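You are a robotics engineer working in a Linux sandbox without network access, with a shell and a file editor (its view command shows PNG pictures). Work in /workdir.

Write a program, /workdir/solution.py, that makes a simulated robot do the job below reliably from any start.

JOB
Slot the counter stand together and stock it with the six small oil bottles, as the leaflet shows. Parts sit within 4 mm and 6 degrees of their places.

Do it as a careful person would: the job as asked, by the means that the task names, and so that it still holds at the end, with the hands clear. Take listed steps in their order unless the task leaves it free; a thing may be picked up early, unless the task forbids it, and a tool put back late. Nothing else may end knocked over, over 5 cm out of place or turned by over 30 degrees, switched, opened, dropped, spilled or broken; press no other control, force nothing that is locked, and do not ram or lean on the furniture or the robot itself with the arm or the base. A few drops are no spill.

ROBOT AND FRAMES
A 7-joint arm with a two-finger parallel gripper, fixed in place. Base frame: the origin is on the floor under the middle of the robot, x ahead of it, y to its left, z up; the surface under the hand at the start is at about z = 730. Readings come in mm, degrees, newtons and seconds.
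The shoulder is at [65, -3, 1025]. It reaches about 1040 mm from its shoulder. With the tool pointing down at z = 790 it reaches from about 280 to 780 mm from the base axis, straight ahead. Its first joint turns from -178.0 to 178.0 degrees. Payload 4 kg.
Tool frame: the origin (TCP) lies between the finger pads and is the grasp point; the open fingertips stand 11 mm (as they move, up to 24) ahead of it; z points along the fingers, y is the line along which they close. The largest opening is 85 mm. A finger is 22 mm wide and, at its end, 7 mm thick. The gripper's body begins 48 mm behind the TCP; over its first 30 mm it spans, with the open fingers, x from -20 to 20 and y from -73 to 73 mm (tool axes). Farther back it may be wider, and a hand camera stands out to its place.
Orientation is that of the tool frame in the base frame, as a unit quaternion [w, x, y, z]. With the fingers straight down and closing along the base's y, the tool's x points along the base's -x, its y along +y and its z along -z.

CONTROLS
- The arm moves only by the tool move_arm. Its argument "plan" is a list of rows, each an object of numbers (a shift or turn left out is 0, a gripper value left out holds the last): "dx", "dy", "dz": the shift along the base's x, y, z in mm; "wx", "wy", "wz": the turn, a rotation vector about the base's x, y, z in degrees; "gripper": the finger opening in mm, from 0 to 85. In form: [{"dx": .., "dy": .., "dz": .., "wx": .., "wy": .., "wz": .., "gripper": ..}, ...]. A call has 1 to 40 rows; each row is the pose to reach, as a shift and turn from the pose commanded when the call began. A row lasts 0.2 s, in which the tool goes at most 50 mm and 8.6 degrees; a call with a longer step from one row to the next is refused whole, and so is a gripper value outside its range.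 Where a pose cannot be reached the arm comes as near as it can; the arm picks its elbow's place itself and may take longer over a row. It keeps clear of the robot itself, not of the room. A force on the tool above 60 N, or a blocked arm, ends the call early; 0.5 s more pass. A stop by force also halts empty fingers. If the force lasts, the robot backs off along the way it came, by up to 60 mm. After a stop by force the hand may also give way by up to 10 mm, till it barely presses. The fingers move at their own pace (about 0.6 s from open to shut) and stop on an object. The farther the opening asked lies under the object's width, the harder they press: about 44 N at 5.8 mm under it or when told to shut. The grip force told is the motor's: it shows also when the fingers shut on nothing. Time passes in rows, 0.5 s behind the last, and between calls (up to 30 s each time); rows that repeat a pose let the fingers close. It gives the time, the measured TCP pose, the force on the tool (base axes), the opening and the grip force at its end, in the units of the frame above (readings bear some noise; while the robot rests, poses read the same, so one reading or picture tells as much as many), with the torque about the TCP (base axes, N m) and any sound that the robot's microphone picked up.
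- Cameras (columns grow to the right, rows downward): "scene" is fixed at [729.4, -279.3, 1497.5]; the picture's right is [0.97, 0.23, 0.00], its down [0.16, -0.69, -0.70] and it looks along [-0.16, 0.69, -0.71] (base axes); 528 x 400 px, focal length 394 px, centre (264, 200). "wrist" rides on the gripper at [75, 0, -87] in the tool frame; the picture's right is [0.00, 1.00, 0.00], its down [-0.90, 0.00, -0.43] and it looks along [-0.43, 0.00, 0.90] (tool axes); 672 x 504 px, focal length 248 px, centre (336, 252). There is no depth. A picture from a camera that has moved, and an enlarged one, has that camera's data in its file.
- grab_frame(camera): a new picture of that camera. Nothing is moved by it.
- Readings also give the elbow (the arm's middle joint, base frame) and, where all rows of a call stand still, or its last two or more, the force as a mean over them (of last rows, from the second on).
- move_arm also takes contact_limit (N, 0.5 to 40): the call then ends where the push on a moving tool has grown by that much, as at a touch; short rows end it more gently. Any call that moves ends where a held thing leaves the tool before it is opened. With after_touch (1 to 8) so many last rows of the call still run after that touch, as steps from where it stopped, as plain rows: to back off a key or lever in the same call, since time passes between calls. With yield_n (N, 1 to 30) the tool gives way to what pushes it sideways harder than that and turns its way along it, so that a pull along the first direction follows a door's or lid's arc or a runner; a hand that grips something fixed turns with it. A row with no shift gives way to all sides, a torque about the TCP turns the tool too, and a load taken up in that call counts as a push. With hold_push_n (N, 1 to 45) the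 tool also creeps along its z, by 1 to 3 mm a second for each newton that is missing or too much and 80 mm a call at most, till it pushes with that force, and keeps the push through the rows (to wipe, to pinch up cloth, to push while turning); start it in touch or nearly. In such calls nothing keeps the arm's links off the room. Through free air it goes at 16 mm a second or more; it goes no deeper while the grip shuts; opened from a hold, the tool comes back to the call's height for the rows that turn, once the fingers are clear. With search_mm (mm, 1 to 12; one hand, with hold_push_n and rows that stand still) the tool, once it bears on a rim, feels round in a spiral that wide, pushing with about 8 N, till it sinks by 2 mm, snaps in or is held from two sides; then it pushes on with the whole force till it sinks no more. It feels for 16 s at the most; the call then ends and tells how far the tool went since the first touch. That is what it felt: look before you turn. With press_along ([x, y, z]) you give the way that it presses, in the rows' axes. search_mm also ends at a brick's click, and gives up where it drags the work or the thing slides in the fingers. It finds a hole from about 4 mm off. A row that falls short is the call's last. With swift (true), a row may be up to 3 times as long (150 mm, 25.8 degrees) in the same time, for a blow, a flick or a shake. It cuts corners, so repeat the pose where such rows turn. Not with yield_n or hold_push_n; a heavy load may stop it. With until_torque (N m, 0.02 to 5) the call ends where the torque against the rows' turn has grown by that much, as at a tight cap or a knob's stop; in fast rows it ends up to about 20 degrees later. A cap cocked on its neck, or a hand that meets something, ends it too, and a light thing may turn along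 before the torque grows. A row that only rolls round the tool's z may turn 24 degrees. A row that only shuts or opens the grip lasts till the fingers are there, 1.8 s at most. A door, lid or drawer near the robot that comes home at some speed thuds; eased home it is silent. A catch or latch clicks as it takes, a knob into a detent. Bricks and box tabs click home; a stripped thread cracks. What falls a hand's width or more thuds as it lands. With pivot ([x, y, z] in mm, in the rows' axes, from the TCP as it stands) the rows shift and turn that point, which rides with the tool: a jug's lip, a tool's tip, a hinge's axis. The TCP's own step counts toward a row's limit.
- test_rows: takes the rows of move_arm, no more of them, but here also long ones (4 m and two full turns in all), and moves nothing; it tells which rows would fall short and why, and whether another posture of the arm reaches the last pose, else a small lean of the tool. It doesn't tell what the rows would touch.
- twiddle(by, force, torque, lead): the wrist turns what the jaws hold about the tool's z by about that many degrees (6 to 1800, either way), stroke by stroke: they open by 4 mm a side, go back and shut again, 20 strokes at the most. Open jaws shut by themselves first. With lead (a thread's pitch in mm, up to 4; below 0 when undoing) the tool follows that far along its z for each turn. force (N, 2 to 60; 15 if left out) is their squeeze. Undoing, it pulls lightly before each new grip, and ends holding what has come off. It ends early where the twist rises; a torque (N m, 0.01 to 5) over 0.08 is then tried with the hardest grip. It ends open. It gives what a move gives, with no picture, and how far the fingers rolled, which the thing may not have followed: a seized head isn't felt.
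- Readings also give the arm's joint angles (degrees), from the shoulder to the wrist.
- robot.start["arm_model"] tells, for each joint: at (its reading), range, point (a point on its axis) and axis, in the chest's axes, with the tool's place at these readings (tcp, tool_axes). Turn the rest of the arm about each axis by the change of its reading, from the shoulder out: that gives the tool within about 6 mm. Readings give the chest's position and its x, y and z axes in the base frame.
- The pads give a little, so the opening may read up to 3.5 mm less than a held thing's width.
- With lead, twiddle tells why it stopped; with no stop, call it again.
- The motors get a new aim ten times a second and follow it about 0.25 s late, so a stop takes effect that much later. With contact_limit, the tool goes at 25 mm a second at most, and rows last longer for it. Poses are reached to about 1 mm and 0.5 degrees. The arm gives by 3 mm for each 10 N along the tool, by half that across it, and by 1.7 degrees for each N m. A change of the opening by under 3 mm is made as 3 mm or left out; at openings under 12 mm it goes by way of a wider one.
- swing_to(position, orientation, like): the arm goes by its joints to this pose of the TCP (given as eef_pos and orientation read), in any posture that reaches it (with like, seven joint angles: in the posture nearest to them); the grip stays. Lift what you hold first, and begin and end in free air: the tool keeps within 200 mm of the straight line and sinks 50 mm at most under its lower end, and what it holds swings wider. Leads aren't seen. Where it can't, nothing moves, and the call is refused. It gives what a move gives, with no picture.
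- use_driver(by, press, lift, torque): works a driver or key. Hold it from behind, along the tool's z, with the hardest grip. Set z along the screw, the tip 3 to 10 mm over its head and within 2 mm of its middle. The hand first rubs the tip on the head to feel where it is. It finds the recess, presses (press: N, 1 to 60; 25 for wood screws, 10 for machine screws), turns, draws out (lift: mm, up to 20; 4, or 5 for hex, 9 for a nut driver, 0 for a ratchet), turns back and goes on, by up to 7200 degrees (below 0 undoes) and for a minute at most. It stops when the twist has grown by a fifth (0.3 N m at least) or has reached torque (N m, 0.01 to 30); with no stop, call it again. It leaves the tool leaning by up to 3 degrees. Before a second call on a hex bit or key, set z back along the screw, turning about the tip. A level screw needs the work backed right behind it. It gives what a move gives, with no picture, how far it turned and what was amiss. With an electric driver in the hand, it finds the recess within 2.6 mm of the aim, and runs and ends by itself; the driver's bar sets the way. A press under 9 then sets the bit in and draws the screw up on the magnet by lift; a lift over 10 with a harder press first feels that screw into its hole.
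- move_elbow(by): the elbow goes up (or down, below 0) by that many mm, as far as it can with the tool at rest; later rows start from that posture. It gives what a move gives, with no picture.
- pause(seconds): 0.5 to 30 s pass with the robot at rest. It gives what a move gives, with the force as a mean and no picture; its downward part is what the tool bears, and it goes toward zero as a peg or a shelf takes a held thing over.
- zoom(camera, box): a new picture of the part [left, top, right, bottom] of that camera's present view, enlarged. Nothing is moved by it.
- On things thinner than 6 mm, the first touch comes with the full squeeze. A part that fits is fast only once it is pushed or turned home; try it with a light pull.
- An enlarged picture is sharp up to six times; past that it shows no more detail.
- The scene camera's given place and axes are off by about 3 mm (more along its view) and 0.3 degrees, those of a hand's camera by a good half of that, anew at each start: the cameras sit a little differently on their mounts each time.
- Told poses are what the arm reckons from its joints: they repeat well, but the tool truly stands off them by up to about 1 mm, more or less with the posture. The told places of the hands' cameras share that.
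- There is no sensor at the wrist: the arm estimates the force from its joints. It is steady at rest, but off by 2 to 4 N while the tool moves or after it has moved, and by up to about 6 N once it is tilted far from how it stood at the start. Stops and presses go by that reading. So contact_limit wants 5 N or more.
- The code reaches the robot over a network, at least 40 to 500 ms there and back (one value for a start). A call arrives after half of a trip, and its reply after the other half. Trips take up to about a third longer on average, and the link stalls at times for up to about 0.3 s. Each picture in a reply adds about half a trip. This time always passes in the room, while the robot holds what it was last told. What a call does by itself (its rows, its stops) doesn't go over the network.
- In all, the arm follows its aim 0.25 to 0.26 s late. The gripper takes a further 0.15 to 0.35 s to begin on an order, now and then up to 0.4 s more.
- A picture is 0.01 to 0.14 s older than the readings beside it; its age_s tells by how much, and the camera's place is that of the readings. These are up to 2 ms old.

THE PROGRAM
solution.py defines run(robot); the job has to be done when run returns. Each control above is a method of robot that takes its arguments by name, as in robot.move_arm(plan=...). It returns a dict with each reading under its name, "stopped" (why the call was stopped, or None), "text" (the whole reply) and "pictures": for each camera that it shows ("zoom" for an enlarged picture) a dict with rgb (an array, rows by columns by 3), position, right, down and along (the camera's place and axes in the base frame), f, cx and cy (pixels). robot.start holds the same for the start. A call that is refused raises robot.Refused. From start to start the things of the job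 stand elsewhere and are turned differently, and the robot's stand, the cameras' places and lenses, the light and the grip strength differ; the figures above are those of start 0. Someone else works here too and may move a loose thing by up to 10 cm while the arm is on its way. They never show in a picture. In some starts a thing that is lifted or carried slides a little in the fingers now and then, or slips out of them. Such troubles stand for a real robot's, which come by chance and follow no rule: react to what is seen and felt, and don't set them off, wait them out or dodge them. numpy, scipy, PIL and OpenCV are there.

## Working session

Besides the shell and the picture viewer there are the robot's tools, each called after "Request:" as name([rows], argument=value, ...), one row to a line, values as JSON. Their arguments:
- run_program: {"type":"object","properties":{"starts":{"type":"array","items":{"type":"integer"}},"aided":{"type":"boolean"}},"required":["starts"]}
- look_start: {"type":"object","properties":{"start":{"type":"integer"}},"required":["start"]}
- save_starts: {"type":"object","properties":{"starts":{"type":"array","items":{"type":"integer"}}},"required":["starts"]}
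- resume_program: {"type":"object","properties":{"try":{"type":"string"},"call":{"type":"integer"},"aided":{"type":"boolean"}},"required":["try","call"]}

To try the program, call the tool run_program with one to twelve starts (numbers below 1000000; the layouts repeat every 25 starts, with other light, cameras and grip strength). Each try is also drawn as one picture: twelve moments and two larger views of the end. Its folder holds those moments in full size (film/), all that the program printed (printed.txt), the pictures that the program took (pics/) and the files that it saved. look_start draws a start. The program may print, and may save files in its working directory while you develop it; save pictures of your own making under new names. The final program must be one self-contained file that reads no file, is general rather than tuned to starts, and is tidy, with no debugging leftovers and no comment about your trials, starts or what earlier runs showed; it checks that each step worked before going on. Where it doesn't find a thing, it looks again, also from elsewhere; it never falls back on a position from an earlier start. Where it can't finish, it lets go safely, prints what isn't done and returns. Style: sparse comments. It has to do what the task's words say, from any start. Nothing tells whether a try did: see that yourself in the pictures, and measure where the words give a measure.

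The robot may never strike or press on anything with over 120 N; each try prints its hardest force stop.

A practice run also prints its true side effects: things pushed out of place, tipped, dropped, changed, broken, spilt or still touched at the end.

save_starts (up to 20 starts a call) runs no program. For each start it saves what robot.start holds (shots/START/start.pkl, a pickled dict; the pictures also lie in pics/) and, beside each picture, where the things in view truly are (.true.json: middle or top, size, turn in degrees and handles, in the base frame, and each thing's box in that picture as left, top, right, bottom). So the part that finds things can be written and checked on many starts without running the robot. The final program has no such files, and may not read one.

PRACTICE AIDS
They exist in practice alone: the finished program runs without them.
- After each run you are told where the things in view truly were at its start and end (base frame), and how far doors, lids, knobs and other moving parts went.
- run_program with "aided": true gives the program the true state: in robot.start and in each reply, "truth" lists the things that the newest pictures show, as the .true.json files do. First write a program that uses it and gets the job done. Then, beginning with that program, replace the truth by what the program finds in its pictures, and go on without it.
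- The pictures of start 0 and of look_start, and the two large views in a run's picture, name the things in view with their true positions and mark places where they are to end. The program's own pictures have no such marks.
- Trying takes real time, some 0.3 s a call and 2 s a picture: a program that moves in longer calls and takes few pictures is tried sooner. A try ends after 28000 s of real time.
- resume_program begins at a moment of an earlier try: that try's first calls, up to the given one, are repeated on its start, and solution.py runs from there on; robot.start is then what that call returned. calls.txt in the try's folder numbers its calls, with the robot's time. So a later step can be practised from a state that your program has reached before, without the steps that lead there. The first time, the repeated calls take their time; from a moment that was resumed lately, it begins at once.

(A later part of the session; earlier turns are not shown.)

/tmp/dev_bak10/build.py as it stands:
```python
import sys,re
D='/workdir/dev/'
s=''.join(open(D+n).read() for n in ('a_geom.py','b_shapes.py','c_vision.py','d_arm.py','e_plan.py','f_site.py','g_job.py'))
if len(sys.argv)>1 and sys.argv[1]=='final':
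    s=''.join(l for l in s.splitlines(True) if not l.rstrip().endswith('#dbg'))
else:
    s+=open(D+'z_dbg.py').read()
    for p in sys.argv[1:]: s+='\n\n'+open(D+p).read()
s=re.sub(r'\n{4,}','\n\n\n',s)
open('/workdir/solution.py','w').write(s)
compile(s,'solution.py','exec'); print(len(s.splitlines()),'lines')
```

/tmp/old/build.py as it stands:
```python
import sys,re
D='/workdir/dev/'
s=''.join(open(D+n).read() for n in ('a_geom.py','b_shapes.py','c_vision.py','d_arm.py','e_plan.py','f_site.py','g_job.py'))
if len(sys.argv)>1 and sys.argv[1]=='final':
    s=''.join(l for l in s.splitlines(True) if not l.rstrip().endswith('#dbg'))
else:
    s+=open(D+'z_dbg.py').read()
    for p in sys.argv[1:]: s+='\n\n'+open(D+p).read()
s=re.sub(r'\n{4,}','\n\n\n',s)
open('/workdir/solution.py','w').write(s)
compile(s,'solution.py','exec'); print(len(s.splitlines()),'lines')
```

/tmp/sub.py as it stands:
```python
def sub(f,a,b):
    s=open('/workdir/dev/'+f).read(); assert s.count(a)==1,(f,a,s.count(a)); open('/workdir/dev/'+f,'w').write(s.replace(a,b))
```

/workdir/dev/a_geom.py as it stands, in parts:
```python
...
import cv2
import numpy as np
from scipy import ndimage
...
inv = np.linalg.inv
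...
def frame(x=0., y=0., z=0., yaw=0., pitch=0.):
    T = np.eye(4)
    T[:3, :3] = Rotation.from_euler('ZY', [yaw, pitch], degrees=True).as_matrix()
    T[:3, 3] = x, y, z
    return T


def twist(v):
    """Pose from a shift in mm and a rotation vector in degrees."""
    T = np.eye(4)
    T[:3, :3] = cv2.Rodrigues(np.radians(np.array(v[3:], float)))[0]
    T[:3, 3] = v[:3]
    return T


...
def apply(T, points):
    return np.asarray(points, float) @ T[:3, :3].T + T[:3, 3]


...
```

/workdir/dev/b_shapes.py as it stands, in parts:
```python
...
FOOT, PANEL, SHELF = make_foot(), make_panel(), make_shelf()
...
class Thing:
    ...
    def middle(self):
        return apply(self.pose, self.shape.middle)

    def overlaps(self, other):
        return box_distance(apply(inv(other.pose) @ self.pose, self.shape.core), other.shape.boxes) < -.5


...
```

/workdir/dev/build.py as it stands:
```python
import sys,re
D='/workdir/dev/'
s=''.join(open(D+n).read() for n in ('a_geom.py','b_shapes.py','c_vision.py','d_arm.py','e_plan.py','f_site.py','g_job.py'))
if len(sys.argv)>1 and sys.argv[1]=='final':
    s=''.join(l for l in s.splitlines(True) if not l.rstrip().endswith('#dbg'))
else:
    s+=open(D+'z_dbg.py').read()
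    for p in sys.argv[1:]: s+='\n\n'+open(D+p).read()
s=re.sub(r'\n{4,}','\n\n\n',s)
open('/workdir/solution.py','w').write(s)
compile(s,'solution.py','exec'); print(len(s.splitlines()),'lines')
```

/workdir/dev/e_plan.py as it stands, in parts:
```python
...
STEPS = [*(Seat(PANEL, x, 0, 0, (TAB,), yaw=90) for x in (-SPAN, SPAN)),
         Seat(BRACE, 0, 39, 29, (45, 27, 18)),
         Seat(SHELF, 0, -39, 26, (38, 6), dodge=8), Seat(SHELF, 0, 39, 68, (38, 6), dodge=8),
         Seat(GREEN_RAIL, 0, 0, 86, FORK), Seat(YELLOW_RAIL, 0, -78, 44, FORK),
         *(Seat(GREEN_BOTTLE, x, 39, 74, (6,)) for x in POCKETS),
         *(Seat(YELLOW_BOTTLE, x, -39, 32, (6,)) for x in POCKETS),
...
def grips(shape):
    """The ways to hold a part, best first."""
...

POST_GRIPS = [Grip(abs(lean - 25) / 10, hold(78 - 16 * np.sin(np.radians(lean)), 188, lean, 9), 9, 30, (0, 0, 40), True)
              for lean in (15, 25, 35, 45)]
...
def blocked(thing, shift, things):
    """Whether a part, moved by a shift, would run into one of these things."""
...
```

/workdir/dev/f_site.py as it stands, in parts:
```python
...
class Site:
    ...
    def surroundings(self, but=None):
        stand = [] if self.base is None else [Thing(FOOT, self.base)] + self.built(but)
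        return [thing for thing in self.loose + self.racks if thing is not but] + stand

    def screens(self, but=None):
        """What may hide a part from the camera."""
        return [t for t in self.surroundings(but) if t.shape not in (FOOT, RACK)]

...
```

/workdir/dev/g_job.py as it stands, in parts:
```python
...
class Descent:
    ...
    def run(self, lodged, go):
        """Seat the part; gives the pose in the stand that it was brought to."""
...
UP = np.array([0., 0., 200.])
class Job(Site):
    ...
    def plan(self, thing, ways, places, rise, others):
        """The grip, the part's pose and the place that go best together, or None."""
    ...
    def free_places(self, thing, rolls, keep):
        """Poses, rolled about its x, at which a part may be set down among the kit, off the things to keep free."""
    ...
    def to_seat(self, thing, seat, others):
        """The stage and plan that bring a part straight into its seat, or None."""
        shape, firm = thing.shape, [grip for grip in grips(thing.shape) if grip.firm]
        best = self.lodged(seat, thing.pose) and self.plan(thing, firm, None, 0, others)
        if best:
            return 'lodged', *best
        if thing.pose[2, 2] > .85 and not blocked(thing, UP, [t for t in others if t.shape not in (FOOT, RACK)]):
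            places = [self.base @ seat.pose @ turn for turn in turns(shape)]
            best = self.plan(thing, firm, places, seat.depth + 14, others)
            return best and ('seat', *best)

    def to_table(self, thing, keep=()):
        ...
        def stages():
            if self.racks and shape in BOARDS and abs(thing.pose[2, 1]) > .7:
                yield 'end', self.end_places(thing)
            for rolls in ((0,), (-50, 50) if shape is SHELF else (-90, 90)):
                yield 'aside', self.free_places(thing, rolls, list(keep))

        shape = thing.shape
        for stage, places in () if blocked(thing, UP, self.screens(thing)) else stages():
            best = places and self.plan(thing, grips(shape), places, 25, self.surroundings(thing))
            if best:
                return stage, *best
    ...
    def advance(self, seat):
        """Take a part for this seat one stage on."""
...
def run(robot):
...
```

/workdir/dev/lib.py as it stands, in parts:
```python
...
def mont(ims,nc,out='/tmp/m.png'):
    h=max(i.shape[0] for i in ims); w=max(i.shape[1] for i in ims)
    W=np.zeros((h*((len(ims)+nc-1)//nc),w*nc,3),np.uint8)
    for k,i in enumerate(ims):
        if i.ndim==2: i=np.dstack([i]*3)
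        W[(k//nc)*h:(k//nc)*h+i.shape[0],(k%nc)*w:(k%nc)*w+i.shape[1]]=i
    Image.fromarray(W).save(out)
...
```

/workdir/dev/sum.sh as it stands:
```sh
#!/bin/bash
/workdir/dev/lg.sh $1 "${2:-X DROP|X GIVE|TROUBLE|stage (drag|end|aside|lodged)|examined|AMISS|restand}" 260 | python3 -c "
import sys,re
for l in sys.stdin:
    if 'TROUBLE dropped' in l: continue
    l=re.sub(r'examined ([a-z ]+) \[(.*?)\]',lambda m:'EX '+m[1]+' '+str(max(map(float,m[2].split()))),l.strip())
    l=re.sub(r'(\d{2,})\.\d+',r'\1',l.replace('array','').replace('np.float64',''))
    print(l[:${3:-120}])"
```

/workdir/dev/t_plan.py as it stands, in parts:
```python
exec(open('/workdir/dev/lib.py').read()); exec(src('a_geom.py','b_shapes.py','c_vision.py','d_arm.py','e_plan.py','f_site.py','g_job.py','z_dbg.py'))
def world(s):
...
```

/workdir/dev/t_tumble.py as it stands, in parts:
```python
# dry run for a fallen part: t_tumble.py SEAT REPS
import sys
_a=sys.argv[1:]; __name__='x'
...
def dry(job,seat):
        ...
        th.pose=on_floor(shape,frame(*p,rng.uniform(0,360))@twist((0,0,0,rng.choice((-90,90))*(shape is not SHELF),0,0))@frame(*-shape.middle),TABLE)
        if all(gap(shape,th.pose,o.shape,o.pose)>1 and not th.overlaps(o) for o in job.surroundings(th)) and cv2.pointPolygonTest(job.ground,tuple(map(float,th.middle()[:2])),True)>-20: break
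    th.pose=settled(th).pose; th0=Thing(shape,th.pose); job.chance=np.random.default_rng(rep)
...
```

View /tmp/m.png

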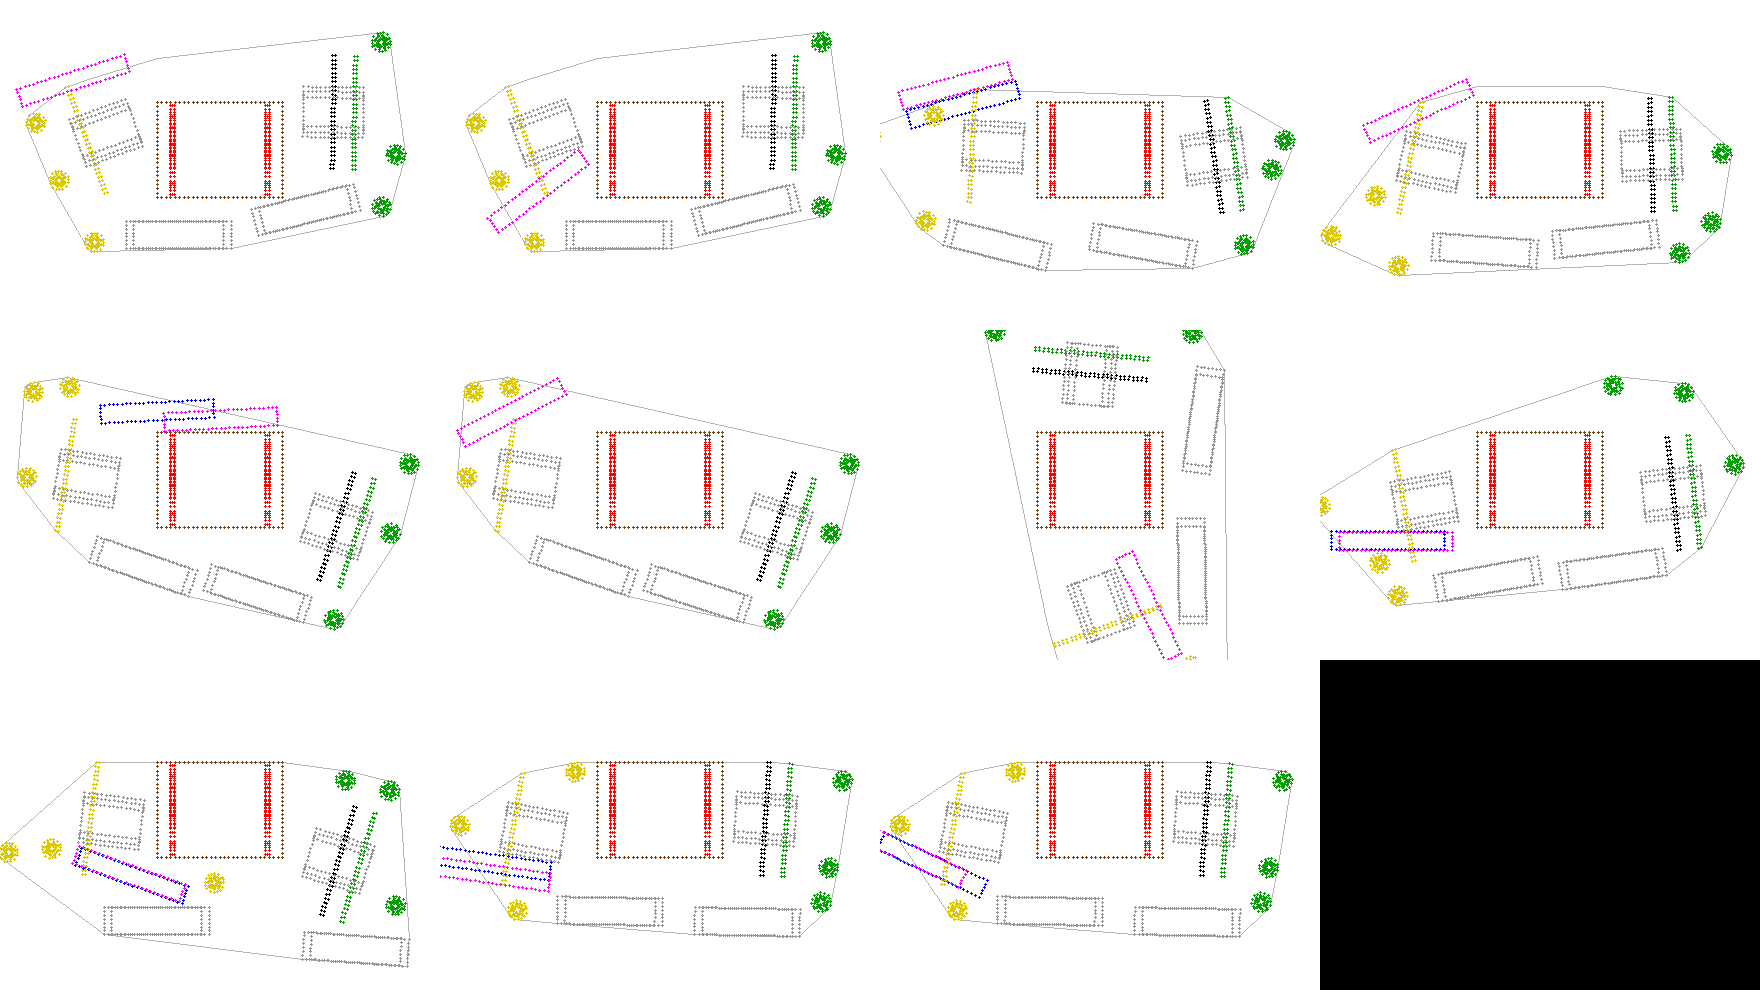

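```bash
cd /workdir; export OMP_NUM_THREADS=1; python - <<'EOF'
exec(open('/tmp/sub.py').read())
sub('g_job.py','''            for rolls in ((0,), (-50, 50) if shape is SHELF else (-90, 90)):
                yield 'aside', self.free_places(thing, rolls, list(keep))

        shape = thing.shape
        for stage, places in () if blocked(thing, UP, self.screens(thing)) else stages():
            best = places and self.plan(thing, grips(shape), places, 25, self.surroundings(thing))
''','''            yield 'aside', [place for place in self.free_places(thing, (0,), list(keep))
                            if shape.rounds or self.plan(Thing(shape, place), firm_grips(shape), None, 0, others)]
            yield 'aside', self.free_places(thing, (-50, 50) if shape is SHELF else (-90, 90), list(keep))

        shape, others = thing.shape, self.surroundings(thing)
        for stage, places in () if blocked(thing, UP, self.screens(thing)) else stages():
            best = places and self.plan(thing, grips(shape), places, 25, others)
''')
sub('g_job.py',"shape, firm = thing.shape, [grip for grip in grips(thing.shape) if grip.firm]","shape, firm = thing.shape, firm_grips(thing.shape)")
sub('e_plan.py','''POST_GRIPS = ''','''def firm_grips(shape):
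    return [grip for grip in grips(shape) if grip.firm]


POST_GRIPS = ''')
sub('t_tumble.py',"and cv2.pointPolygonTest(job.ground","and not blocked(th,UP,job.screens(th)) and apply(inv(job.base),th.middle())[1]<120 and cv2.pointPolygonTest(job.ground")
EOF
timeout 560 python dev/t_tumble.py 1 3 > /tmp/t1.txt & timeout 280 python dev/t_tumble.py 2 3 > /tmp/t2.txt; timeout 280 python dev/t_tumble.py 0 3 > /tmp/t0.txt; wait; for k in 0 1 2; do echo "== $k"; cat /tmp/t$k.txt; done
```

```text
== 0
0 X uS DuS 27
1 uS uS uS 79
2 uS uS uS 9
3 uS uS uS 11
4 uS uS DDDuS 16
5 DDDDDDDD uS DDDDDDDD 78
6 uS ut112S uS 5
7 uS ut95S uS 20
8 uS uS uS 11
== 1
0 DDDDDDDD DDDDDDDD DDDDDDDD 69
1 uS uS uS 10
2 uS uS DuS 9
3 uS ut73S DDDDDDDD 12
4 uS uS uS 3
5 uS DDDDDDut143S DDDDDDDD 32
6 uS DDuS uS 27
7 uS uS ut76S 3
8 ut84S X uS 30
9 DDDDDDDD DDDDDDuS DDDDDDDD 57
10 uS uS DDDDDDDD 47
11 DDDDDDDD DDDDDDDD uS 46
{'done': 25, 'n': 36, 'forearm': np.int64(0), 'trespass': 4, 'stages': 145}
== 2
0 DfffffDe DDDDDDff euS 44
1 DDffffff Deut112S DDeuS 43
2 DfeuS ffeuS DDfeuS 31
3 euS DeuS DDDDeut113S 17
4 euS eut67S eut67S 4
5 euS et73uS eut110S 15
6 euS eut183S euS 8
7 euS euS et124uS 5
8 DfeuS euS DeuS 13
9 DeuS euS DeuS 15
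10 et69uS DeuS euS 11
11 DeuS DeuS euS 14
{'done': 33, 'n': 36, 'forearm': np.int64(0), 'trespass': 9, 'stages': 146}
```

```bash
cd /workdir; export OMP_NUM_THREADS=1; rm -f /tmp/p_*.png; cat > /tmp/pl.py <<'EOF'
import subprocess,os,glob,sys
exec(open('/workdir/dev/lib.py').read())
import numpy as np
from concurrent.futures import ThreadPoolExecutor
jobs=[]; k=sys.argv[1]
for l in open(f'/tmp/t{k}.txt'):
    w=l.split()
    if w[0].isdigit():
        jobs+=[(int(w[0]),r) for r,x in enumerate(w[1:-1]) if not x.endswith('S')]
def f(j): subprocess.run(['python','dev/t_tumble.py',k,'3',str(j[0]+1)],env=dict(os.environ,V=f'{j[0]},{j[1]}'),capture_output=True)
list(ThreadPoolExecutor(2).map(f,jobs[:12]))
mont([cv2.resize(np.array(Image.open(p))[:330,40:520],None,fx=.75,fy=.75,interpolation=cv2.INTER_AREA) for p in sorted(glob.glob('/tmp/p_*.png'))],4)
EOF
sed -i 's/^import numpy as np/import numpy as np, cv2/' /tmp/pl.py; timeout 570 python /tmp/pl.py 1
```

```text
(no output)
```

View /tmp/m.png

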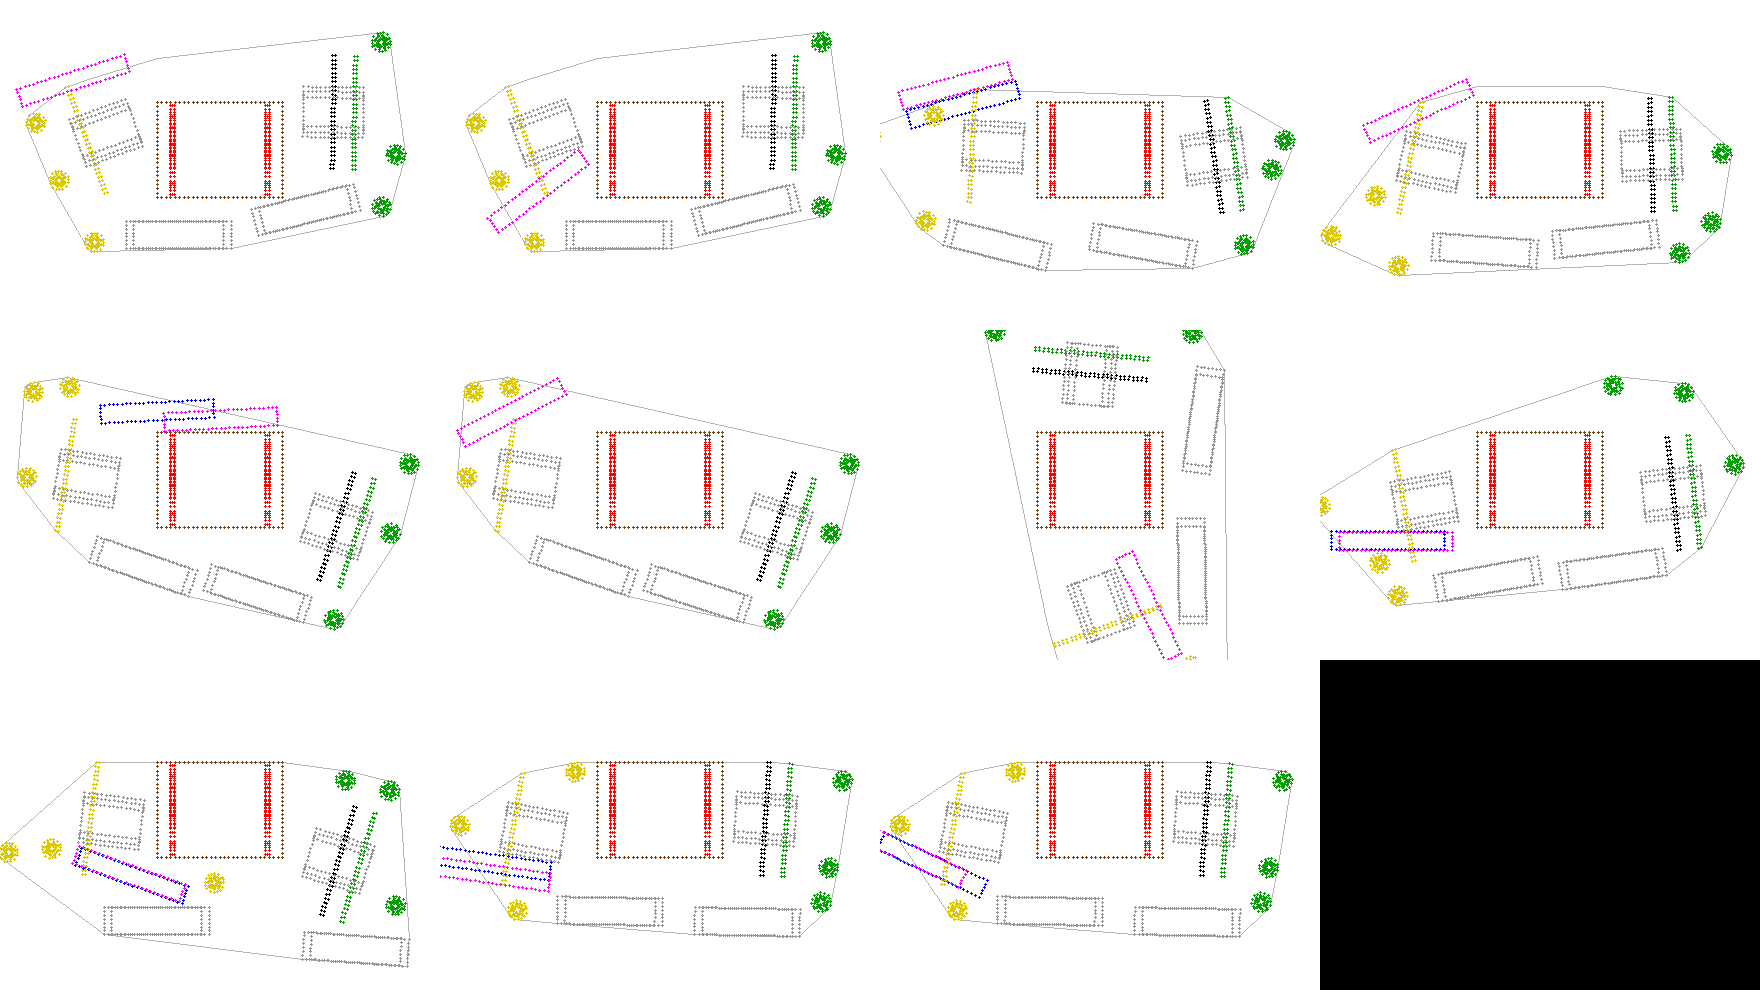

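```bash
cd /workdir; pkill -f t_tumble; ls /tmp/p_*.png; python - <<'EOF'
exec(open('/workdir/dev/lib.py').read())
import numpy as np, cv2
mont([cv2.resize(np.array(Image.open(p))[:330,40:520],None,fx=.7,fy=.7,interpolation=cv2.INTER_AREA) for p in sorted(glob.glob('/tmp/p_*.png'))],4)
EOF
```

```text
/tmp/p_0,0.png
/tmp/p_0,1.png
/tmp/p_0,2.png
/tmp/p_3,2.png
/tmp/p_5,2.png
/tmp/p_8,1.png
/tmp/p_9,0.png
/tmp/p_9,2.png
```

View /tmp/m.png

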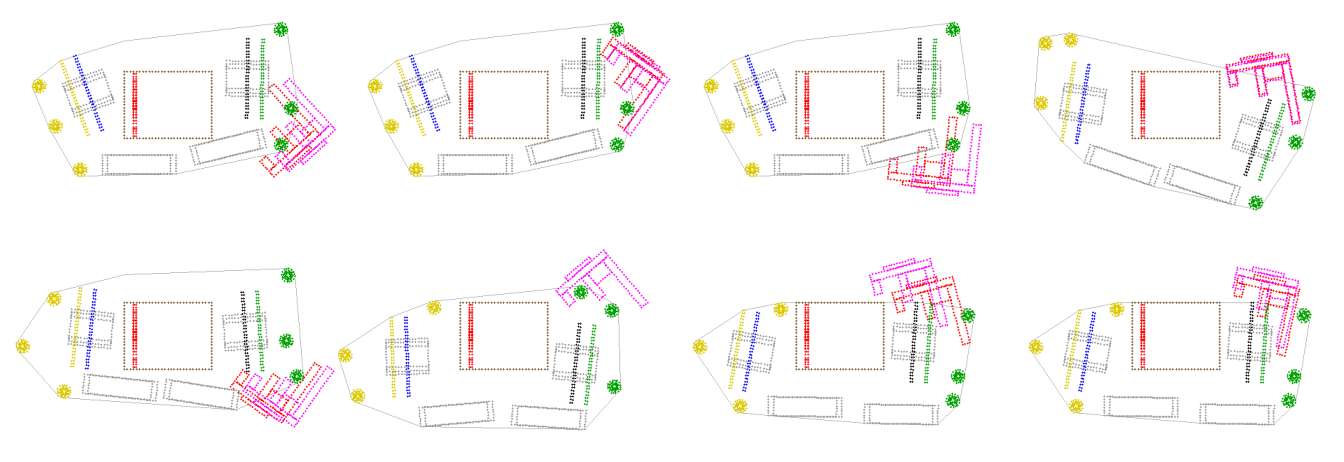

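```bash
cd /workdir; export OMP_NUM_THREADS=1; cat > dev/t_onfoot.py <<'EOF'
import sys
D=sys.argv[1]; sys.argv=['x','0','1']
exec(open(D+'/t_tumble.py').read().split("if _a[0]=='state'")[0])
rng=np.random.default_rng(0); out=[]
for s in range(12):
    job=world(s); seat=STEPS[0]
    th=min((t for t in job.loose if t.shape is PANEL),key=lambda t:apply(inv(job.base),t.middle())[0])
    job.loose=[t for t in job.loose if t is th or t.shape is not PANEL or True]
    for _ in range(50):
        P=job.base@frame(rng.uniform(-125,-95),rng.normal(0,15),24.5,90+rng.normal(0,12))@twist((0,0,0,90,0,0))
        th.pose=P
        if not any(th.overlaps(o) for o in job.screens(th)): break
    others=[t for t in job.loose if t.shape is PANEL and t is not th]
    job.advance.__func__.__globals__['snap']=lambda j:None
    job.loose=[t for t in job.loose if t not in others]
    t0=time.time(); print(s,dry(job,seat)[0],round(time.time()-t0),end='; ',flush=True)
EOF
timeout 500 python dev/t_onfoot.py /tmp/old > /tmp/a.txt & timeout 500 python dev/t_onfoot.py /workdir/dev; wait; echo; cat /tmp/a.txt
```

```text
0 uS 1; 1 uS 1; 2 uS 1; 3 uS 1; 4 uS 1; 5 ut146S 1; 6 uS 1; 7 uS 1; 8 uS 1; 9 uS 1; 10 ut136S 1; 11 DDuS 5; 
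0 uuuS 2; 1 uuuuuuuu 7; 2 uuuS 2; 3 uuuuuuuu 5; 4 uuuuuuuu 5; 5 uuuuuuuu 6; 6 uS 1; 7 uS 1; 8 uuuuuuuu 5; 9 uuS 1; 10 uuS 1; 11 DDuS 5; 
```

```bash
cd /workdir; cat dev/p_drop.py; echo ---; cat dev/p_A.py; echo ---; cat dev/p_B.py
```

```text
_ALL = list(STEPS)
_rng = [None]
_armed = [None]
_adv1, _run1, _travel1, _pend1 = Job.advance, Arm.run, Site.travel, Job.pending
def adv(self, seat):
    if _rng[0] is None:
        _rng[0] = np.random.default_rng(int(self.wide['rgb'].sum()) % 100000 + SEED)
    k = _ALL.index(seat)
    _armed[0] = k if k in DROPS else None
    log('X advance', k, seat.shape.name, self.tries[seat])
    try:
        _adv1(self, seat)
    finally:
        _armed[0] = None
def travel(self, goal):
    if self.load and _armed[0] is not None:
        k = _armed[0]; _armed[0] = None; DROPS.remove(k)
        def cut(arm, poses):
            Arm.run = _run1
            n = 1 + int(_rng[0].uniform(*RANGE) * len(poses))
            _run1(arm, poses[:n])
            arm.fingers(self.grip.opening)
            log('X DROP', self.load.shape.name, n, len(poses), self.carried().middle())
            raise Trouble('dropped')
        Arm.run = cut
    _travel1(self, goal)
def pend(self):
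    while True:
        seat = _pend1(self)
        if seat and _ALL.index(seat) > LAST:
            raise SystemExit
        if seat and max(self.tries[seat], self.tries[seat, 'look']) >= GIVE_UP:
            log('X GIVE UP', seat.shape.name); print('gave up', seat.shape.name)
            if _ALL.index(seat) < 5:
                raise SystemExit
            STEPS.remove(seat); self.placed.pop(seat, None)
            continue
        return seat
Job.advance, Site.travel, Job.pending = adv, travel, pend
_run0 = run
def run(robot):
    try:
        _run0(robot)
    except SystemExit:
        pass
def tell(job):
    job.robot.pause(seconds=2)
    r = job.robot.grab_frame(camera='scene')
    for t in r.get('truth') or []:
        if t['name'] in _NAMES and t['tilt'] > 6:
            log('X LIES', t['name'], t['centre'], t['yaw'], t['tilt'], 'in stand', apply(inv(job.base), t['centre']).round())
---
DROPS, LAST, GIVE_UP, SEED, RANGE = [5, 6, 8, 9, 10, 12, 13], 99, 9, 0, (0.1, 1)
---
DROPS, LAST, GIVE_UP, SEED, RANGE = [2, 3, 4], 4, 8, 0, (0.15, 1)
```

```bash
cd /workdir; echo "DROPS, LAST, GIVE_UP, SEED, RANGE = [0, 1], 1, 8, 0, (0.1, 1)" > dev/p_C.py; python dev/build.py p_C.py p_drop.py
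```

```text
2174 lines
```

Request:
run_program(starts=[26,27,28,31], aided=true)

```text
start 26: the program ran to its end; ended at 548 s after 232 calls; force stops 0; side effects: none; picture: runs/044_start26/film.png
truly, at the start (base frame, mm): stand foot middle [508.0, 387.0, 740.0], turned -37.0 degrees; side panel middle [395.0, 527.0, 845.0], turned -41.0 degrees; side panel middle [611.0, 246.0, 845.0], turned -45.0 degrees; cross brace middle [364.0, 554.0, 760.0], turned 49.0 degrees; yellow price rail middle [332.0, 582.0, 756.0], turned 49.0 degrees; green price rail middle [670.0, 187.0, 756.0], turned 45.0 degrees; sign board middle [641.0, 216.0, 769.0], turned 45.0 degrees; bottle shelf middle [219.0, 414.0, 736.0], turned -44.0 degrees; small palm oil bottle middle [249.0, 728.0, 788.0], turned -92.0 degrees; small palm oil bottle middle [204.0, 584.0, 788.0], turned -141.0 degrees; small palm oil bottle middle [429.0, 725.0, 788.0], turned 40.0 degrees; bottle shelf middle [432.0, 228.0, 736.0], turned -45.0 degrees; small coconut oil bottle middle [667.0, 77.0, 788.0], turned 178.0 degrees; small coconut oil bottle middle [752.0, 141.0, 788.0], turned -125.0 degrees; small coconut oil bottle middle [811.0, 351.0, 788.0], turned 85.0 degrees; board holder middle [641.0, 216.0, 742.0], turned -45.0 degrees
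truly, at the end (base frame, mm): stand foot middle [508.0, 387.0, 740.0], turned -37.0 degrees; side panel middle [432.0, 444.0, 841.0], turned -37.0 degrees; side panel middle [584.0, 330.0, 841.0], turned -37.0 degrees; cross brace middle [363.0, 554.0, 760.0], turned 49.0 degrees; yellow price rail middle [332.0, 582.0, 756.0], turned 49.0 degrees; green price rail middle [670.0, 187.0, 756.0], turned 45.0 degrees; sign board middle [640.0, 216.0, 769.0], turned 45.0 degrees; bottle shelf middle [219.0, 414.0, 736.0], turned -44.0 degrees; small palm oil bottle middle [249.0, 728.0, 788.0], turned -92.0 degrees; small palm oil bottle middle [204.0, 584.0, 788.0], turned -141.0 degrees; small palm oil bottle middle [429.0, 725.0, 788.0], turned 40.0 degrees; bottle shelf middle [432.0, 228.0, 736.0], turned -45.0 degrees; small coconut oil bottle middle [667.0, 77.0, 788.0], turned 178.0 degrees; small coconut oil bottle middle [752.0, 141.0, 788.0], turned -125.0 degrees; small coconut oil bottle middle [811.0, 351.0, 788.0], turned 85.0 degrees; board holder middle [640.0, 216.0, 742.0], turned -45.0 degrees
Looking again: dropped
Looking again: dropped
["[19|69] TROUBLE dropped ('side panel', array([431.58, 442.98, 876.51]))", "[45|171] TROUBLE dropped ('side panel', array([596.07, 288.12, 880.79]))"] 2 done
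views 60 time 547.5 cpu 238 MB 383

start 27: the program ran to its end; ended at 629 s after 256 calls; force stops 0; side effects: none; picture: runs/044_start27/film.png
truly, at the start (base frame, mm): stand foot middle [499.0, 319.0, 740.0], turned -55.0 degrees; side panel middle [376.0, 518.0, 845.0], turned -39.0 degrees; side panel middle [637.0, 141.0, 845.0], turned -47.0 degrees; cross brace middle [343.0, 545.0, 760.0], turned 51.0 degrees; yellow price rail middle [311.0, 571.0, 756.0], turned 51.0 degrees; green price rail middle [694.0, 79.0, 756.0], turned 43.0 degrees; sign board middle [666.0, 110.0, 769.0], turned 43.0 degrees; bottle shelf middle [288.0, 273.0, 736.0], turned -48.0 degrees; small palm oil bottle middle [214.0, 586.0, 788.0], turned -122.0 degrees; small palm oil bottle middle [171.0, 491.0, 788.0], turned 156.0 degrees; small palm oil bottle middle [242.0, 429.0, 788.0], turned -142.0 degrees; bottle shelf middle [458.0, 118.0, 736.0], turned -39.0 degrees; small coconut oil bottle middle [664.0, -16.0, 788.0], turned -39.0 degrees; small coconut oil bottle middle [573.0, -33.0, 788.0], turned -1.0 degrees; small coconut oil bottle middle [864.0, 186.0, 788.0], turned -93.0 degrees; board holder middle [666.0, 110.0, 742.0], turned -47.0 degrees
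truly, at the end (base frame, mm): stand foot middle [499.0, 319.0, 740.0], turned -55.0 degrees; side panel middle [444.0, 397.0, 842.0], turned -55.0 degrees; side panel middle [553.0, 241.0, 842.0], turned -55.0 degrees; cross brace middle [343.0, 545.0, 760.0], turned 51.0 degrees; yellow price rail middle [311.0, 572.0, 756.0], turned 51.0 degrees; green price rail middle [694.0, 79.0, 756.0], turned 43.0 degrees; sign board middle [665.0, 110.0, 769.0], turned 43.0 degrees; bottle shelf middle [288.0, 273.0, 736.0], turned -48.0 degrees; small palm oil bottle middle [214.0, 586.0, 788.0], turned -122.0 degrees; small palm oil bottle middle [171.0, 491.0, 788.0], turned 156.0 degrees; small palm oil bottle middle [242.0, 429.0, 788.0], turned -142.0 degrees; bottle shelf middle [458.0, 118.0, 736.0], turned -39.0 degrees; small coconut oil bottle middle [664.0, -16.0, 788.0], turned -39.0 degrees; small coconut oil bottle middle [573.0, -33.0, 788.0], turned -1.0 degrees; small coconut oil bottle middle [864.0, 186.0, 788.0], turned -93.0 degrees; board holder middle [343.0, 545.0, 742.0], turned -39.0 degrees
Looking again: dropped
Looking again: dropped
["[19|69] TROUBLE dropped ('side panel', array([398.53, 477.04, 880.5 ]))", "[45|171] TROUBLE dropped ('side panel', array([566.02, 223.26, 877.2 ]))"] 2 done
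views 68 time 628.3 cpu 333 MB 388

start 28: the program ran to its end; ended at 636 s after 247 calls; force stops 0; side effects: none; picture: runs/044_start28/film.png
truly, at the start (base frame, mm): stand foot middle [515.0, 273.0, 740.0], turned 149.0 degrees; side panel middle [321.0, 386.0, 845.0], turned -40.0 degrees; side panel middle [640.0, 104.0, 845.0], turned -49.0 degrees; cross brace middle [288.0, 413.0, 760.0], turned 50.0 degrees; yellow price rail middle [256.0, 440.0, 756.0], turned 50.0 degrees; green price rail middle [695.0, 41.0, 756.0], turned 41.0 degrees; sign board middle [667.0, 73.0, 769.0], turned 41.0 degrees; bottle shelf middle [294.0, 204.0, 736.0], turned -50.0 degrees; small palm oil bottle middle [187.0, 476.0, 788.0], turned -163.0 degrees; small palm oil bottle middle [286.0, 616.0, 788.0], turned 9.0 degrees; small palm oil bottle middle [353.0, 587.0, 788.0], turned 115.0 degrees; bottle shelf middle [462.0, 39.0, 736.0], turned -49.0 degrees; small coconut oil bottle middle [753.0, 6.0, 788.0], turned -83.0 degrees; small coconut oil bottle middle [567.0, -84.0, 788.0], turned -9.0 degrees; small coconut oil bottle middle [856.0, 105.0, 788.0], turned 160.0 degrees; board holder middle [667.0, 73.0, 742.0], turned -49.0 degrees
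truly, at the end (base frame, mm): stand foot middle [514.0, 273.0, 740.0], turned 149.0 degrees; side panel middle [434.0, 322.0, 842.0], turned -31.0 degrees; side panel middle [596.0, 223.0, 842.0], turned -32.0 degrees; cross brace middle [288.0, 413.0, 760.0], turned 50.0 degrees; yellow price rail middle [256.0, 440.0, 756.0], turned 50.0 degrees; green price rail middle [695.0, 41.0, 756.0], turned 41.0 degrees; sign board middle [667.0, 73.0, 769.0], turned 41.0 degrees; bottle shelf middle [294.0, 204.0, 736.0], turned -50.0 degrees; small palm oil bottle middle [187.0, 476.0, 788.0], turned -163.0 degrees; small palm oil bottle middle [286.0, 616.0, 788.0], turned 9.0 degrees; small palm oil bottle middle [353.0, 587.0, 788.0], turned 115.0 degrees; bottle shelf middle [462.0, 39.0, 736.0], turned -49.0 degrees; small coconut oil bottle middle [753.0, 6.0, 788.0], turned -83.0 degrees; small coconut oil bottle middle [567.0, -84.0, 788.0], turned -9.0 degrees; small coconut oil bottle middle [856.0, 105.0, 788.0], turned 160.0 degrees; board holder middle [667.0, 73.0, 742.0], turned -49.0 degrees
Looking again: dropped
Looking again: dropped
["[19|69] TROUBLE dropped ('side panel', array([432.14, 319.87, 875.91]))", "[45|171] TROUBLE dropped ('side panel', array([601.21, 202.39, 876.  ]))"] 2 done
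views 66 time 635.6 cpu 326 MB 382

start 31: the program ran to its end; ended at 653 s after 269 calls; force stops 0; side effects: none; picture: runs/044_start31/film.png
truly, at the start (base frame, mm): stand foot middle [502.0, 337.0, 740.0], turned -50.0 degrees; side panel middle [352.0, 458.0, 845.0], turned -40.0 degrees; side panel middle [621.0, 145.0, 845.0], turned -44.0 degrees; cross brace middle [320.0, 486.0, 760.0], turned 50.0 degrees; yellow price rail middle [288.0, 513.0, 756.0], turned 50.0 degrees; green price rail middle [682.0, 86.0, 756.0], turned 46.0 degrees; sign board middle [652.0, 115.0, 769.0], turned 46.0 degrees; bottle shelf middle [283.0, 289.0, 736.0], turned -40.0 degrees; small palm oil bottle middle [179.0, 640.0, 788.0], turned 96.0 degrees; small palm oil bottle middle [142.0, 406.0, 788.0], turned -166.0 degrees; small palm oil bottle middle [169.0, 476.0, 788.0], turned -80.0 degrees; bottle shelf middle [459.0, 111.0, 736.0], turned -42.0 degrees; small coconut oil bottle middle [821.0, 229.0, 788.0], turned 119.0 degrees; small coconut oil bottle middle [741.0, 346.0, 788.0], turned 96.0 degrees; small coconut oil bottle middle [775.0, 59.0, 788.0], turned 158.0 degrees; board holder middle [320.0, 486.0, 742.0], turned -40.0 degrees
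truly, at the end (base frame, mm): stand foot middle [502.0, 337.0, 740.0], turned -50.0 degrees; side panel middle [440.0, 410.0, 841.0], turned -50.0 degrees; side panel middle [563.0, 265.0, 841.0], turned -50.0 degrees; cross brace middle [320.0, 486.0, 760.0], turned 50.0 degrees; yellow price rail middle [288.0, 513.0, 756.0], turned 50.0 degrees; green price rail middle [682.0, 86.0, 756.0], turned 46.0 degrees; sign board middle [652.0, 115.0, 769.0], turned 46.0 degrees; bottle shelf middle [283.0, 289.0, 736.0], turned -40.0 degrees; small palm oil bottle middle [179.0, 640.0, 788.0], turned 96.0 degrees; small palm oil bottle middle [142.0, 406.0, 788.0], turned -166.0 degrees; small palm oil bottle middle [169.0, 476.0, 788.0], turned -80.0 degrees; bottle shelf middle [459.0, 111.0, 736.0], turned -42.0 degrees; small coconut oil bottle middle [821.0, 229.0, 788.0], turned 119.0 degrees; small coconut oil bottle middle [741.0, 346.0, 788.0], turned 96.0 degrees; small coconut oil bottle middle [775.0, 59.0, 788.0], turned 158.0 degrees; board holder middle [320.0, 486.0, 742.0], turned -40.0 degrees
Looking again: dropped
Looking again: dropped
["[19|69] TROUBLE dropped ('side panel', array([387.02, 438.79, 881.6 ]))", "[41|159] TROUBLE dropped ('side panel', array([610.41, 164.39, 880.29]))"] 2 done
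views 69 time 652.5 cpu 337 MB 387
```

```bash
cd /workdir; dev/sum.sh 044 'X LIES|stage (drag|end|aside|lodged)|TROUBLE' 110; sed -i 's/^DROPS.*/DROPS, LAST, GIVE_UP, SEED, RANGE = [2, 4, 5, 8, 12, 13], 99, 9, 5, (0.1, 1)/' dev/p_A.py; python dev/build.py p_A.py p_drop.py
```

```text
== /workdir/runs/044_start26/log.txt
[19|72] X LIES side panel [446, 458, 857] -33 11 in stand [-92. 21. 127.]
== /workdir/runs/044_start27/log.txt
== /workdir/runs/044_start28/log.txt
[19|72] X LIES side panel [447, 337, 857] -27 11 in stand [-91. 22. 127.]
== /workdir/runs/044_start31/log.txt
[57|213] stage aside side panel 2
2174 lines
```

Request:
run_program(starts=[39,58,59], aided=true)

```text
start 39: the program ran to its end; ended at 1665 s after 730 calls; force stops 0; side effects: none; picture: runs/045_start39/film.png
truly, at the start (base frame, mm): stand foot middle [610.0, 346.0, 740.0], turned -45.0 degrees; side panel middle [473.0, 454.0, 845.0], turned -30.0 degrees; side panel middle [681.0, 179.0, 845.0], turned -40.0 degrees; cross brace middle [437.0, 475.0, 760.0], turned 60.0 degrees; yellow price rail middle [400.0, 496.0, 756.0], turned 60.0 degrees; green price rail middle [746.0, 126.0, 756.0], turned 50.0 degrees; sign board middle [713.0, 153.0, 769.0], turned 50.0 degrees; bottle shelf middle [364.0, 284.0, 736.0], turned -43.0 degrees; small palm oil bottle middle [334.0, 555.0, 788.0], turned 56.0 degrees; small palm oil bottle middle [232.0, 448.0, 788.0], turned -61.0 degrees; small palm oil bottle middle [384.0, 637.0, 788.0], turned -94.0 degrees; bottle shelf middle [509.0, 107.0, 736.0], turned -43.0 degrees; small coconut oil bottle middle [506.0, 251.0, 788.0], turned 27.0 degrees; small coconut oil bottle middle [644.0, -3.0, 788.0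], turned 32.0 degrees; small coconut oil bottle middle [892.0, 241.0, 788.0], turned -144.0 degrees
truly, at the end (base frame, mm): stand foot middle [570.0, 305.0, 740.0], turned -45.0 degrees; side panel middle [502.0, 372.0, 841.0], turned -45.0 degrees; side panel middle [655.0, 211.0, 754.0], turned -79.0 degrees; cross brace middle [491.0, 403.0, 848.0], turned 157.0 degrees; yellow price rail middle [400.0, 496.0, 756.0], turned 60.0 degrees; green price rail middle [746.0, 125.0, 756.0], turned 50.0 degrees; sign board middle [711.0, 150.0, 769.0], turned 50.0 degrees; bottle shelf middle [364.0, 284.0, 736.0], turned -43.0 degrees; small palm oil bottle middle [334.0, 555.0, 788.0], turned 56.0 degrees; small palm oil bottle middle [232.0, 448.0, 788.0], turned -61.0 degrees; small palm oil bottle middle [384.0, 637.0, 788.0], turned -94.0 degrees; bottle shelf middle [509.0, 107.0, 736.0], turned -43.0 degrees; small coconut oil bottle middle [300.0, 435.0, 788.0], turned 53.0 degrees; small coconut oil bottle middle [644.0, -3.0, 788.0], turned 32.0 degrees; small coconut oil bottle middle [892.0, 241.0, 788.0], turned -144.0 degrees; board holder middle [713.0, 152.0, 742.0], turned -40.0 degrees
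Looking again: a part slipped out of the fingers
Looking again: the cross brace could not be set down
gave up side panel
["[38|165] TROUBLE a part slipped out of the fingers ('cross brace', array([489.08, 428.49, ", "[68|304] TROUBLE the cross brace could not be set down ('cross brace', array([696.18, 366."] 1 done
views 166 time 1664.4 cpu 530 MB 398

start 58: the program ran to its end; ended at 1723 s after 733 calls; force stops 0; side effects: none; picture: runs/045_start58/film.png
truly, at the start (base frame, mm): stand foot middle [581.0, 236.0, 740.0], turned -42.0 degrees; side panel middle [368.0, 350.0, 845.0], turned -40.0 degrees; side panel middle [653.0, 72.0, 845.0], turned -48.0 degrees; cross brace middle [336.0, 377.0, 760.0], turned 50.0 degrees; yellow price rail middle [304.0, 404.0, 756.0], turned 50.0 degrees; green price rail middle [709.0, 10.0, 756.0], turned 42.0 degrees; sign board middle [681.0, 41.0, 769.0], turned 42.0 degrees; bottle shelf middle [331.0, 161.0, 736.0], turned -37.0 degrees; small palm oil bottle middle [156.0, 388.0, 788.0], turned 10.0 degrees; small palm oil bottle middle [487.0, 430.0, 788.0], turned 109.0 degrees; small palm oil bottle middle [207.0, 499.0, 788.0], turned 101.0 degrees; bottle shelf middle [520.0, -23.0, 736.0], turned -46.0 degrees; small coconut oil bottle middle [718.0, -82.0, 788.0], turned -137.0 degrees; small coconut oil bottle middle [859.0, 84.0, 788.0], turned -33.0 degrees; small coconut oil bottle middle [828.0, 182.0, 788.0], turned -121.0 degrees; board holder middle [681.0, 41.0, 742.0], turned -48.0 degrees
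truly, at the end (base frame, mm): stand foot middle [580.0, 235.0, 740.0], turned -42.0 degrees; side panel middle [509.0, 299.0, 841.0], turned -42.0 degrees; side panel middle [651.0, 171.0, 842.0], turned -42.0 degrees; cross brace middle [606.0, 264.0, 786.0], turned -42.0 degrees; yellow price rail middle [304.0, 404.0, 756.0], turned 50.0 degrees; green price rail middle [710.0, 10.0, 756.0], turned 42.0 degrees; sign board middle [681.0, 41.0, 769.0], turned 43.0 degrees; bottle shelf middle [553.0, 206.0, 772.0], turned -42.0 degrees; small palm oil bottle middle [156.0, 388.0, 788.0], turned 10.0 degrees; small palm oil bottle middle [487.0, 430.0, 788.0], turned 109.0 degrees; small palm oil bottle middle [207.0, 499.0, 788.0], turned 101.0 degrees; bottle shelf middle [497.0, -4.0, 736.0], turned -59.0 degrees; small coconut oil bottle middle [718.0, -82.0, 788.0], turned -137.0 degrees; small coconut oil bottle middle [859.0, 84.0, 788.0], turned -33.0 degrees; small coconut oil bottle middle [828.0, 182.0, 788.0], turned -121.0 degrees; board holder middle [681.0, 41.0, 742.0], turned -47.0 degrees
Looking again: dropped
Looking again: dropped
Looking again: the shelf was not gripped
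Looking again: the shelf was not gripped
Looking again: a part slipped out of the fingers
Looking again: the shelf was not gripped
Looking again: the shelf was not gripped
gave up shelf
["[33|131] TROUBLE dropped ('cross brace', array([567.71, 278.17, 925.19]))", "[88|409] TROUBLE dropped ('shelf', array([537.29,  40.15, 833.9 ]))", '[103|466] TROUBLE the shelf was not gripped None', '[122|536] TROUBLE the shelf was not gripped None', "[141|606] TROUBLE a part slipped out of the fingers ('shelf', array([494.94,  -2.7 , 757.2", '[156|663] TROUBLE the shelf was not gripped None'] 4 done
views 175 time 1722.5 cpu 513 MB 387

start 59: the program ran to its end; ended at 2944 s after 1531 calls; force stops 0; side effects: none; picture: runs/045_start59/film.png
truly, at the start (base frame, mm): stand foot middle [464.0, 381.0, 740.0], turned -43.0 degrees; side panel middle [274.0, 487.0, 845.0], turned -53.0 degrees; side panel middle [577.0, 254.0, 845.0], turned -47.0 degrees; cross brace middle [248.0, 521.0, 760.0], turned 37.0 degrees; yellow price rail middle [223.0, 554.0, 756.0], turned 37.0 degrees; green price rail middle [635.0, 193.0, 756.0], turned 43.0 degrees; sign board middle [606.0, 224.0, 769.0], turned 43.0 degrees; bottle shelf middle [253.0, 301.0, 736.0], turned -44.0 degrees; small palm oil bottle middle [392.0, 552.0, 788.0], turned 50.0 degrees; small palm oil bottle middle [150.0, 631.0, 788.0], turned 36.0 degrees; small palm oil bottle middle [119.0, 429.0, 788.0], turned 164.0 degrees; bottle shelf middle [439.0, 98.0, 736.0], turned -44.0 degrees; small coconut oil bottle middle [771.0, 174.0, 788.0], turned 164.0 degrees; small coconut oil bottle middle [632.0, 66.0, 788.0], turned -40.0 degrees; small coconut oil bottle middle [574.0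, 26.0, 788.0], turned -107.0 degrees; board holder middle [606.0, 224.0, 742.0], turned -47.0 degrees
truly, at the end (base frame, mm): stand foot middle [463.0, 382.0, 740.0], turned -43.0 degrees; side panel middle [393.0, 446.0, 841.0], turned -43.0 degrees; side panel middle [533.0, 318.0, 841.0], turned -43.0 degrees; cross brace middle [489.0, 411.0, 786.0], turned -43.0 degrees; yellow price rail middle [410.0, 324.0, 796.0], turned -43.0 degrees; green price rail middle [463.0, 382.0, 838.0], turned 138.0 degrees; sign board middle [516.0, 439.0, 947.0], turned -43.0 degrees; bottle shelf middle [436.0, 353.0, 770.0], turned 138.0 degrees; small palm oil bottle middle [394.0, 392.0, 828.0], turned 67.0 degrees; small palm oil bottle middle [478.0, 315.0, 828.0], turned 4.0 degrees; small palm oil bottle middle [436.0, 353.0, 828.0], turned 106.0 degrees; bottle shelf middle [489.0, 411.0, 812.0], turned -43.0 degrees; small coconut oil bottle middle [447.0, 450.0, 870.0], turned -163.0 degrees; small coconut oil bottle middle [488.0, 410.0, 870.0], turned 55.0 degrees; small coconut oil bottle middle [532.0, 372.0, 870.0], turned -44.0 degrees; board holder middle [562.0, 130.0, 742.0], turned -37.0 degrees
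Looking again: dropped
Looking again: dropped
Looking again: dropped
Looking again: a part slipped out of the fingers
Looking again: dropped
Looking again: the green bottle is not where it was
Looking again: the green bottle is not where it was
Looking again: dropped
Looking again: a part slipped out of the fingers
Looking again: the sign board was not found
Looking again: the sign board was not found
["[33|131] TROUBLE dropped ('cross brace', array([248.15, 519.48, 856.2 ]))", "[70|330] TROUBLE dropped ('shelf', array([457.68, 228.65, 843.7 ]))", "[92|422] TROUBLE dropped ('green rail', array([516.81, 322.23, 894.89]))", "[138|623] TROUBLE a part slipped out of the fingers ('green bottle', array([722.03, 213.62", "[157|709] TROUBLE dropped ('green bottle', array([543.09, 279.72, 931.55]))", '[174|771] TROUBLE the green bottle is not where it was None'] 14 done
views 355 time 2944.1 cpu 480 MB 432
```

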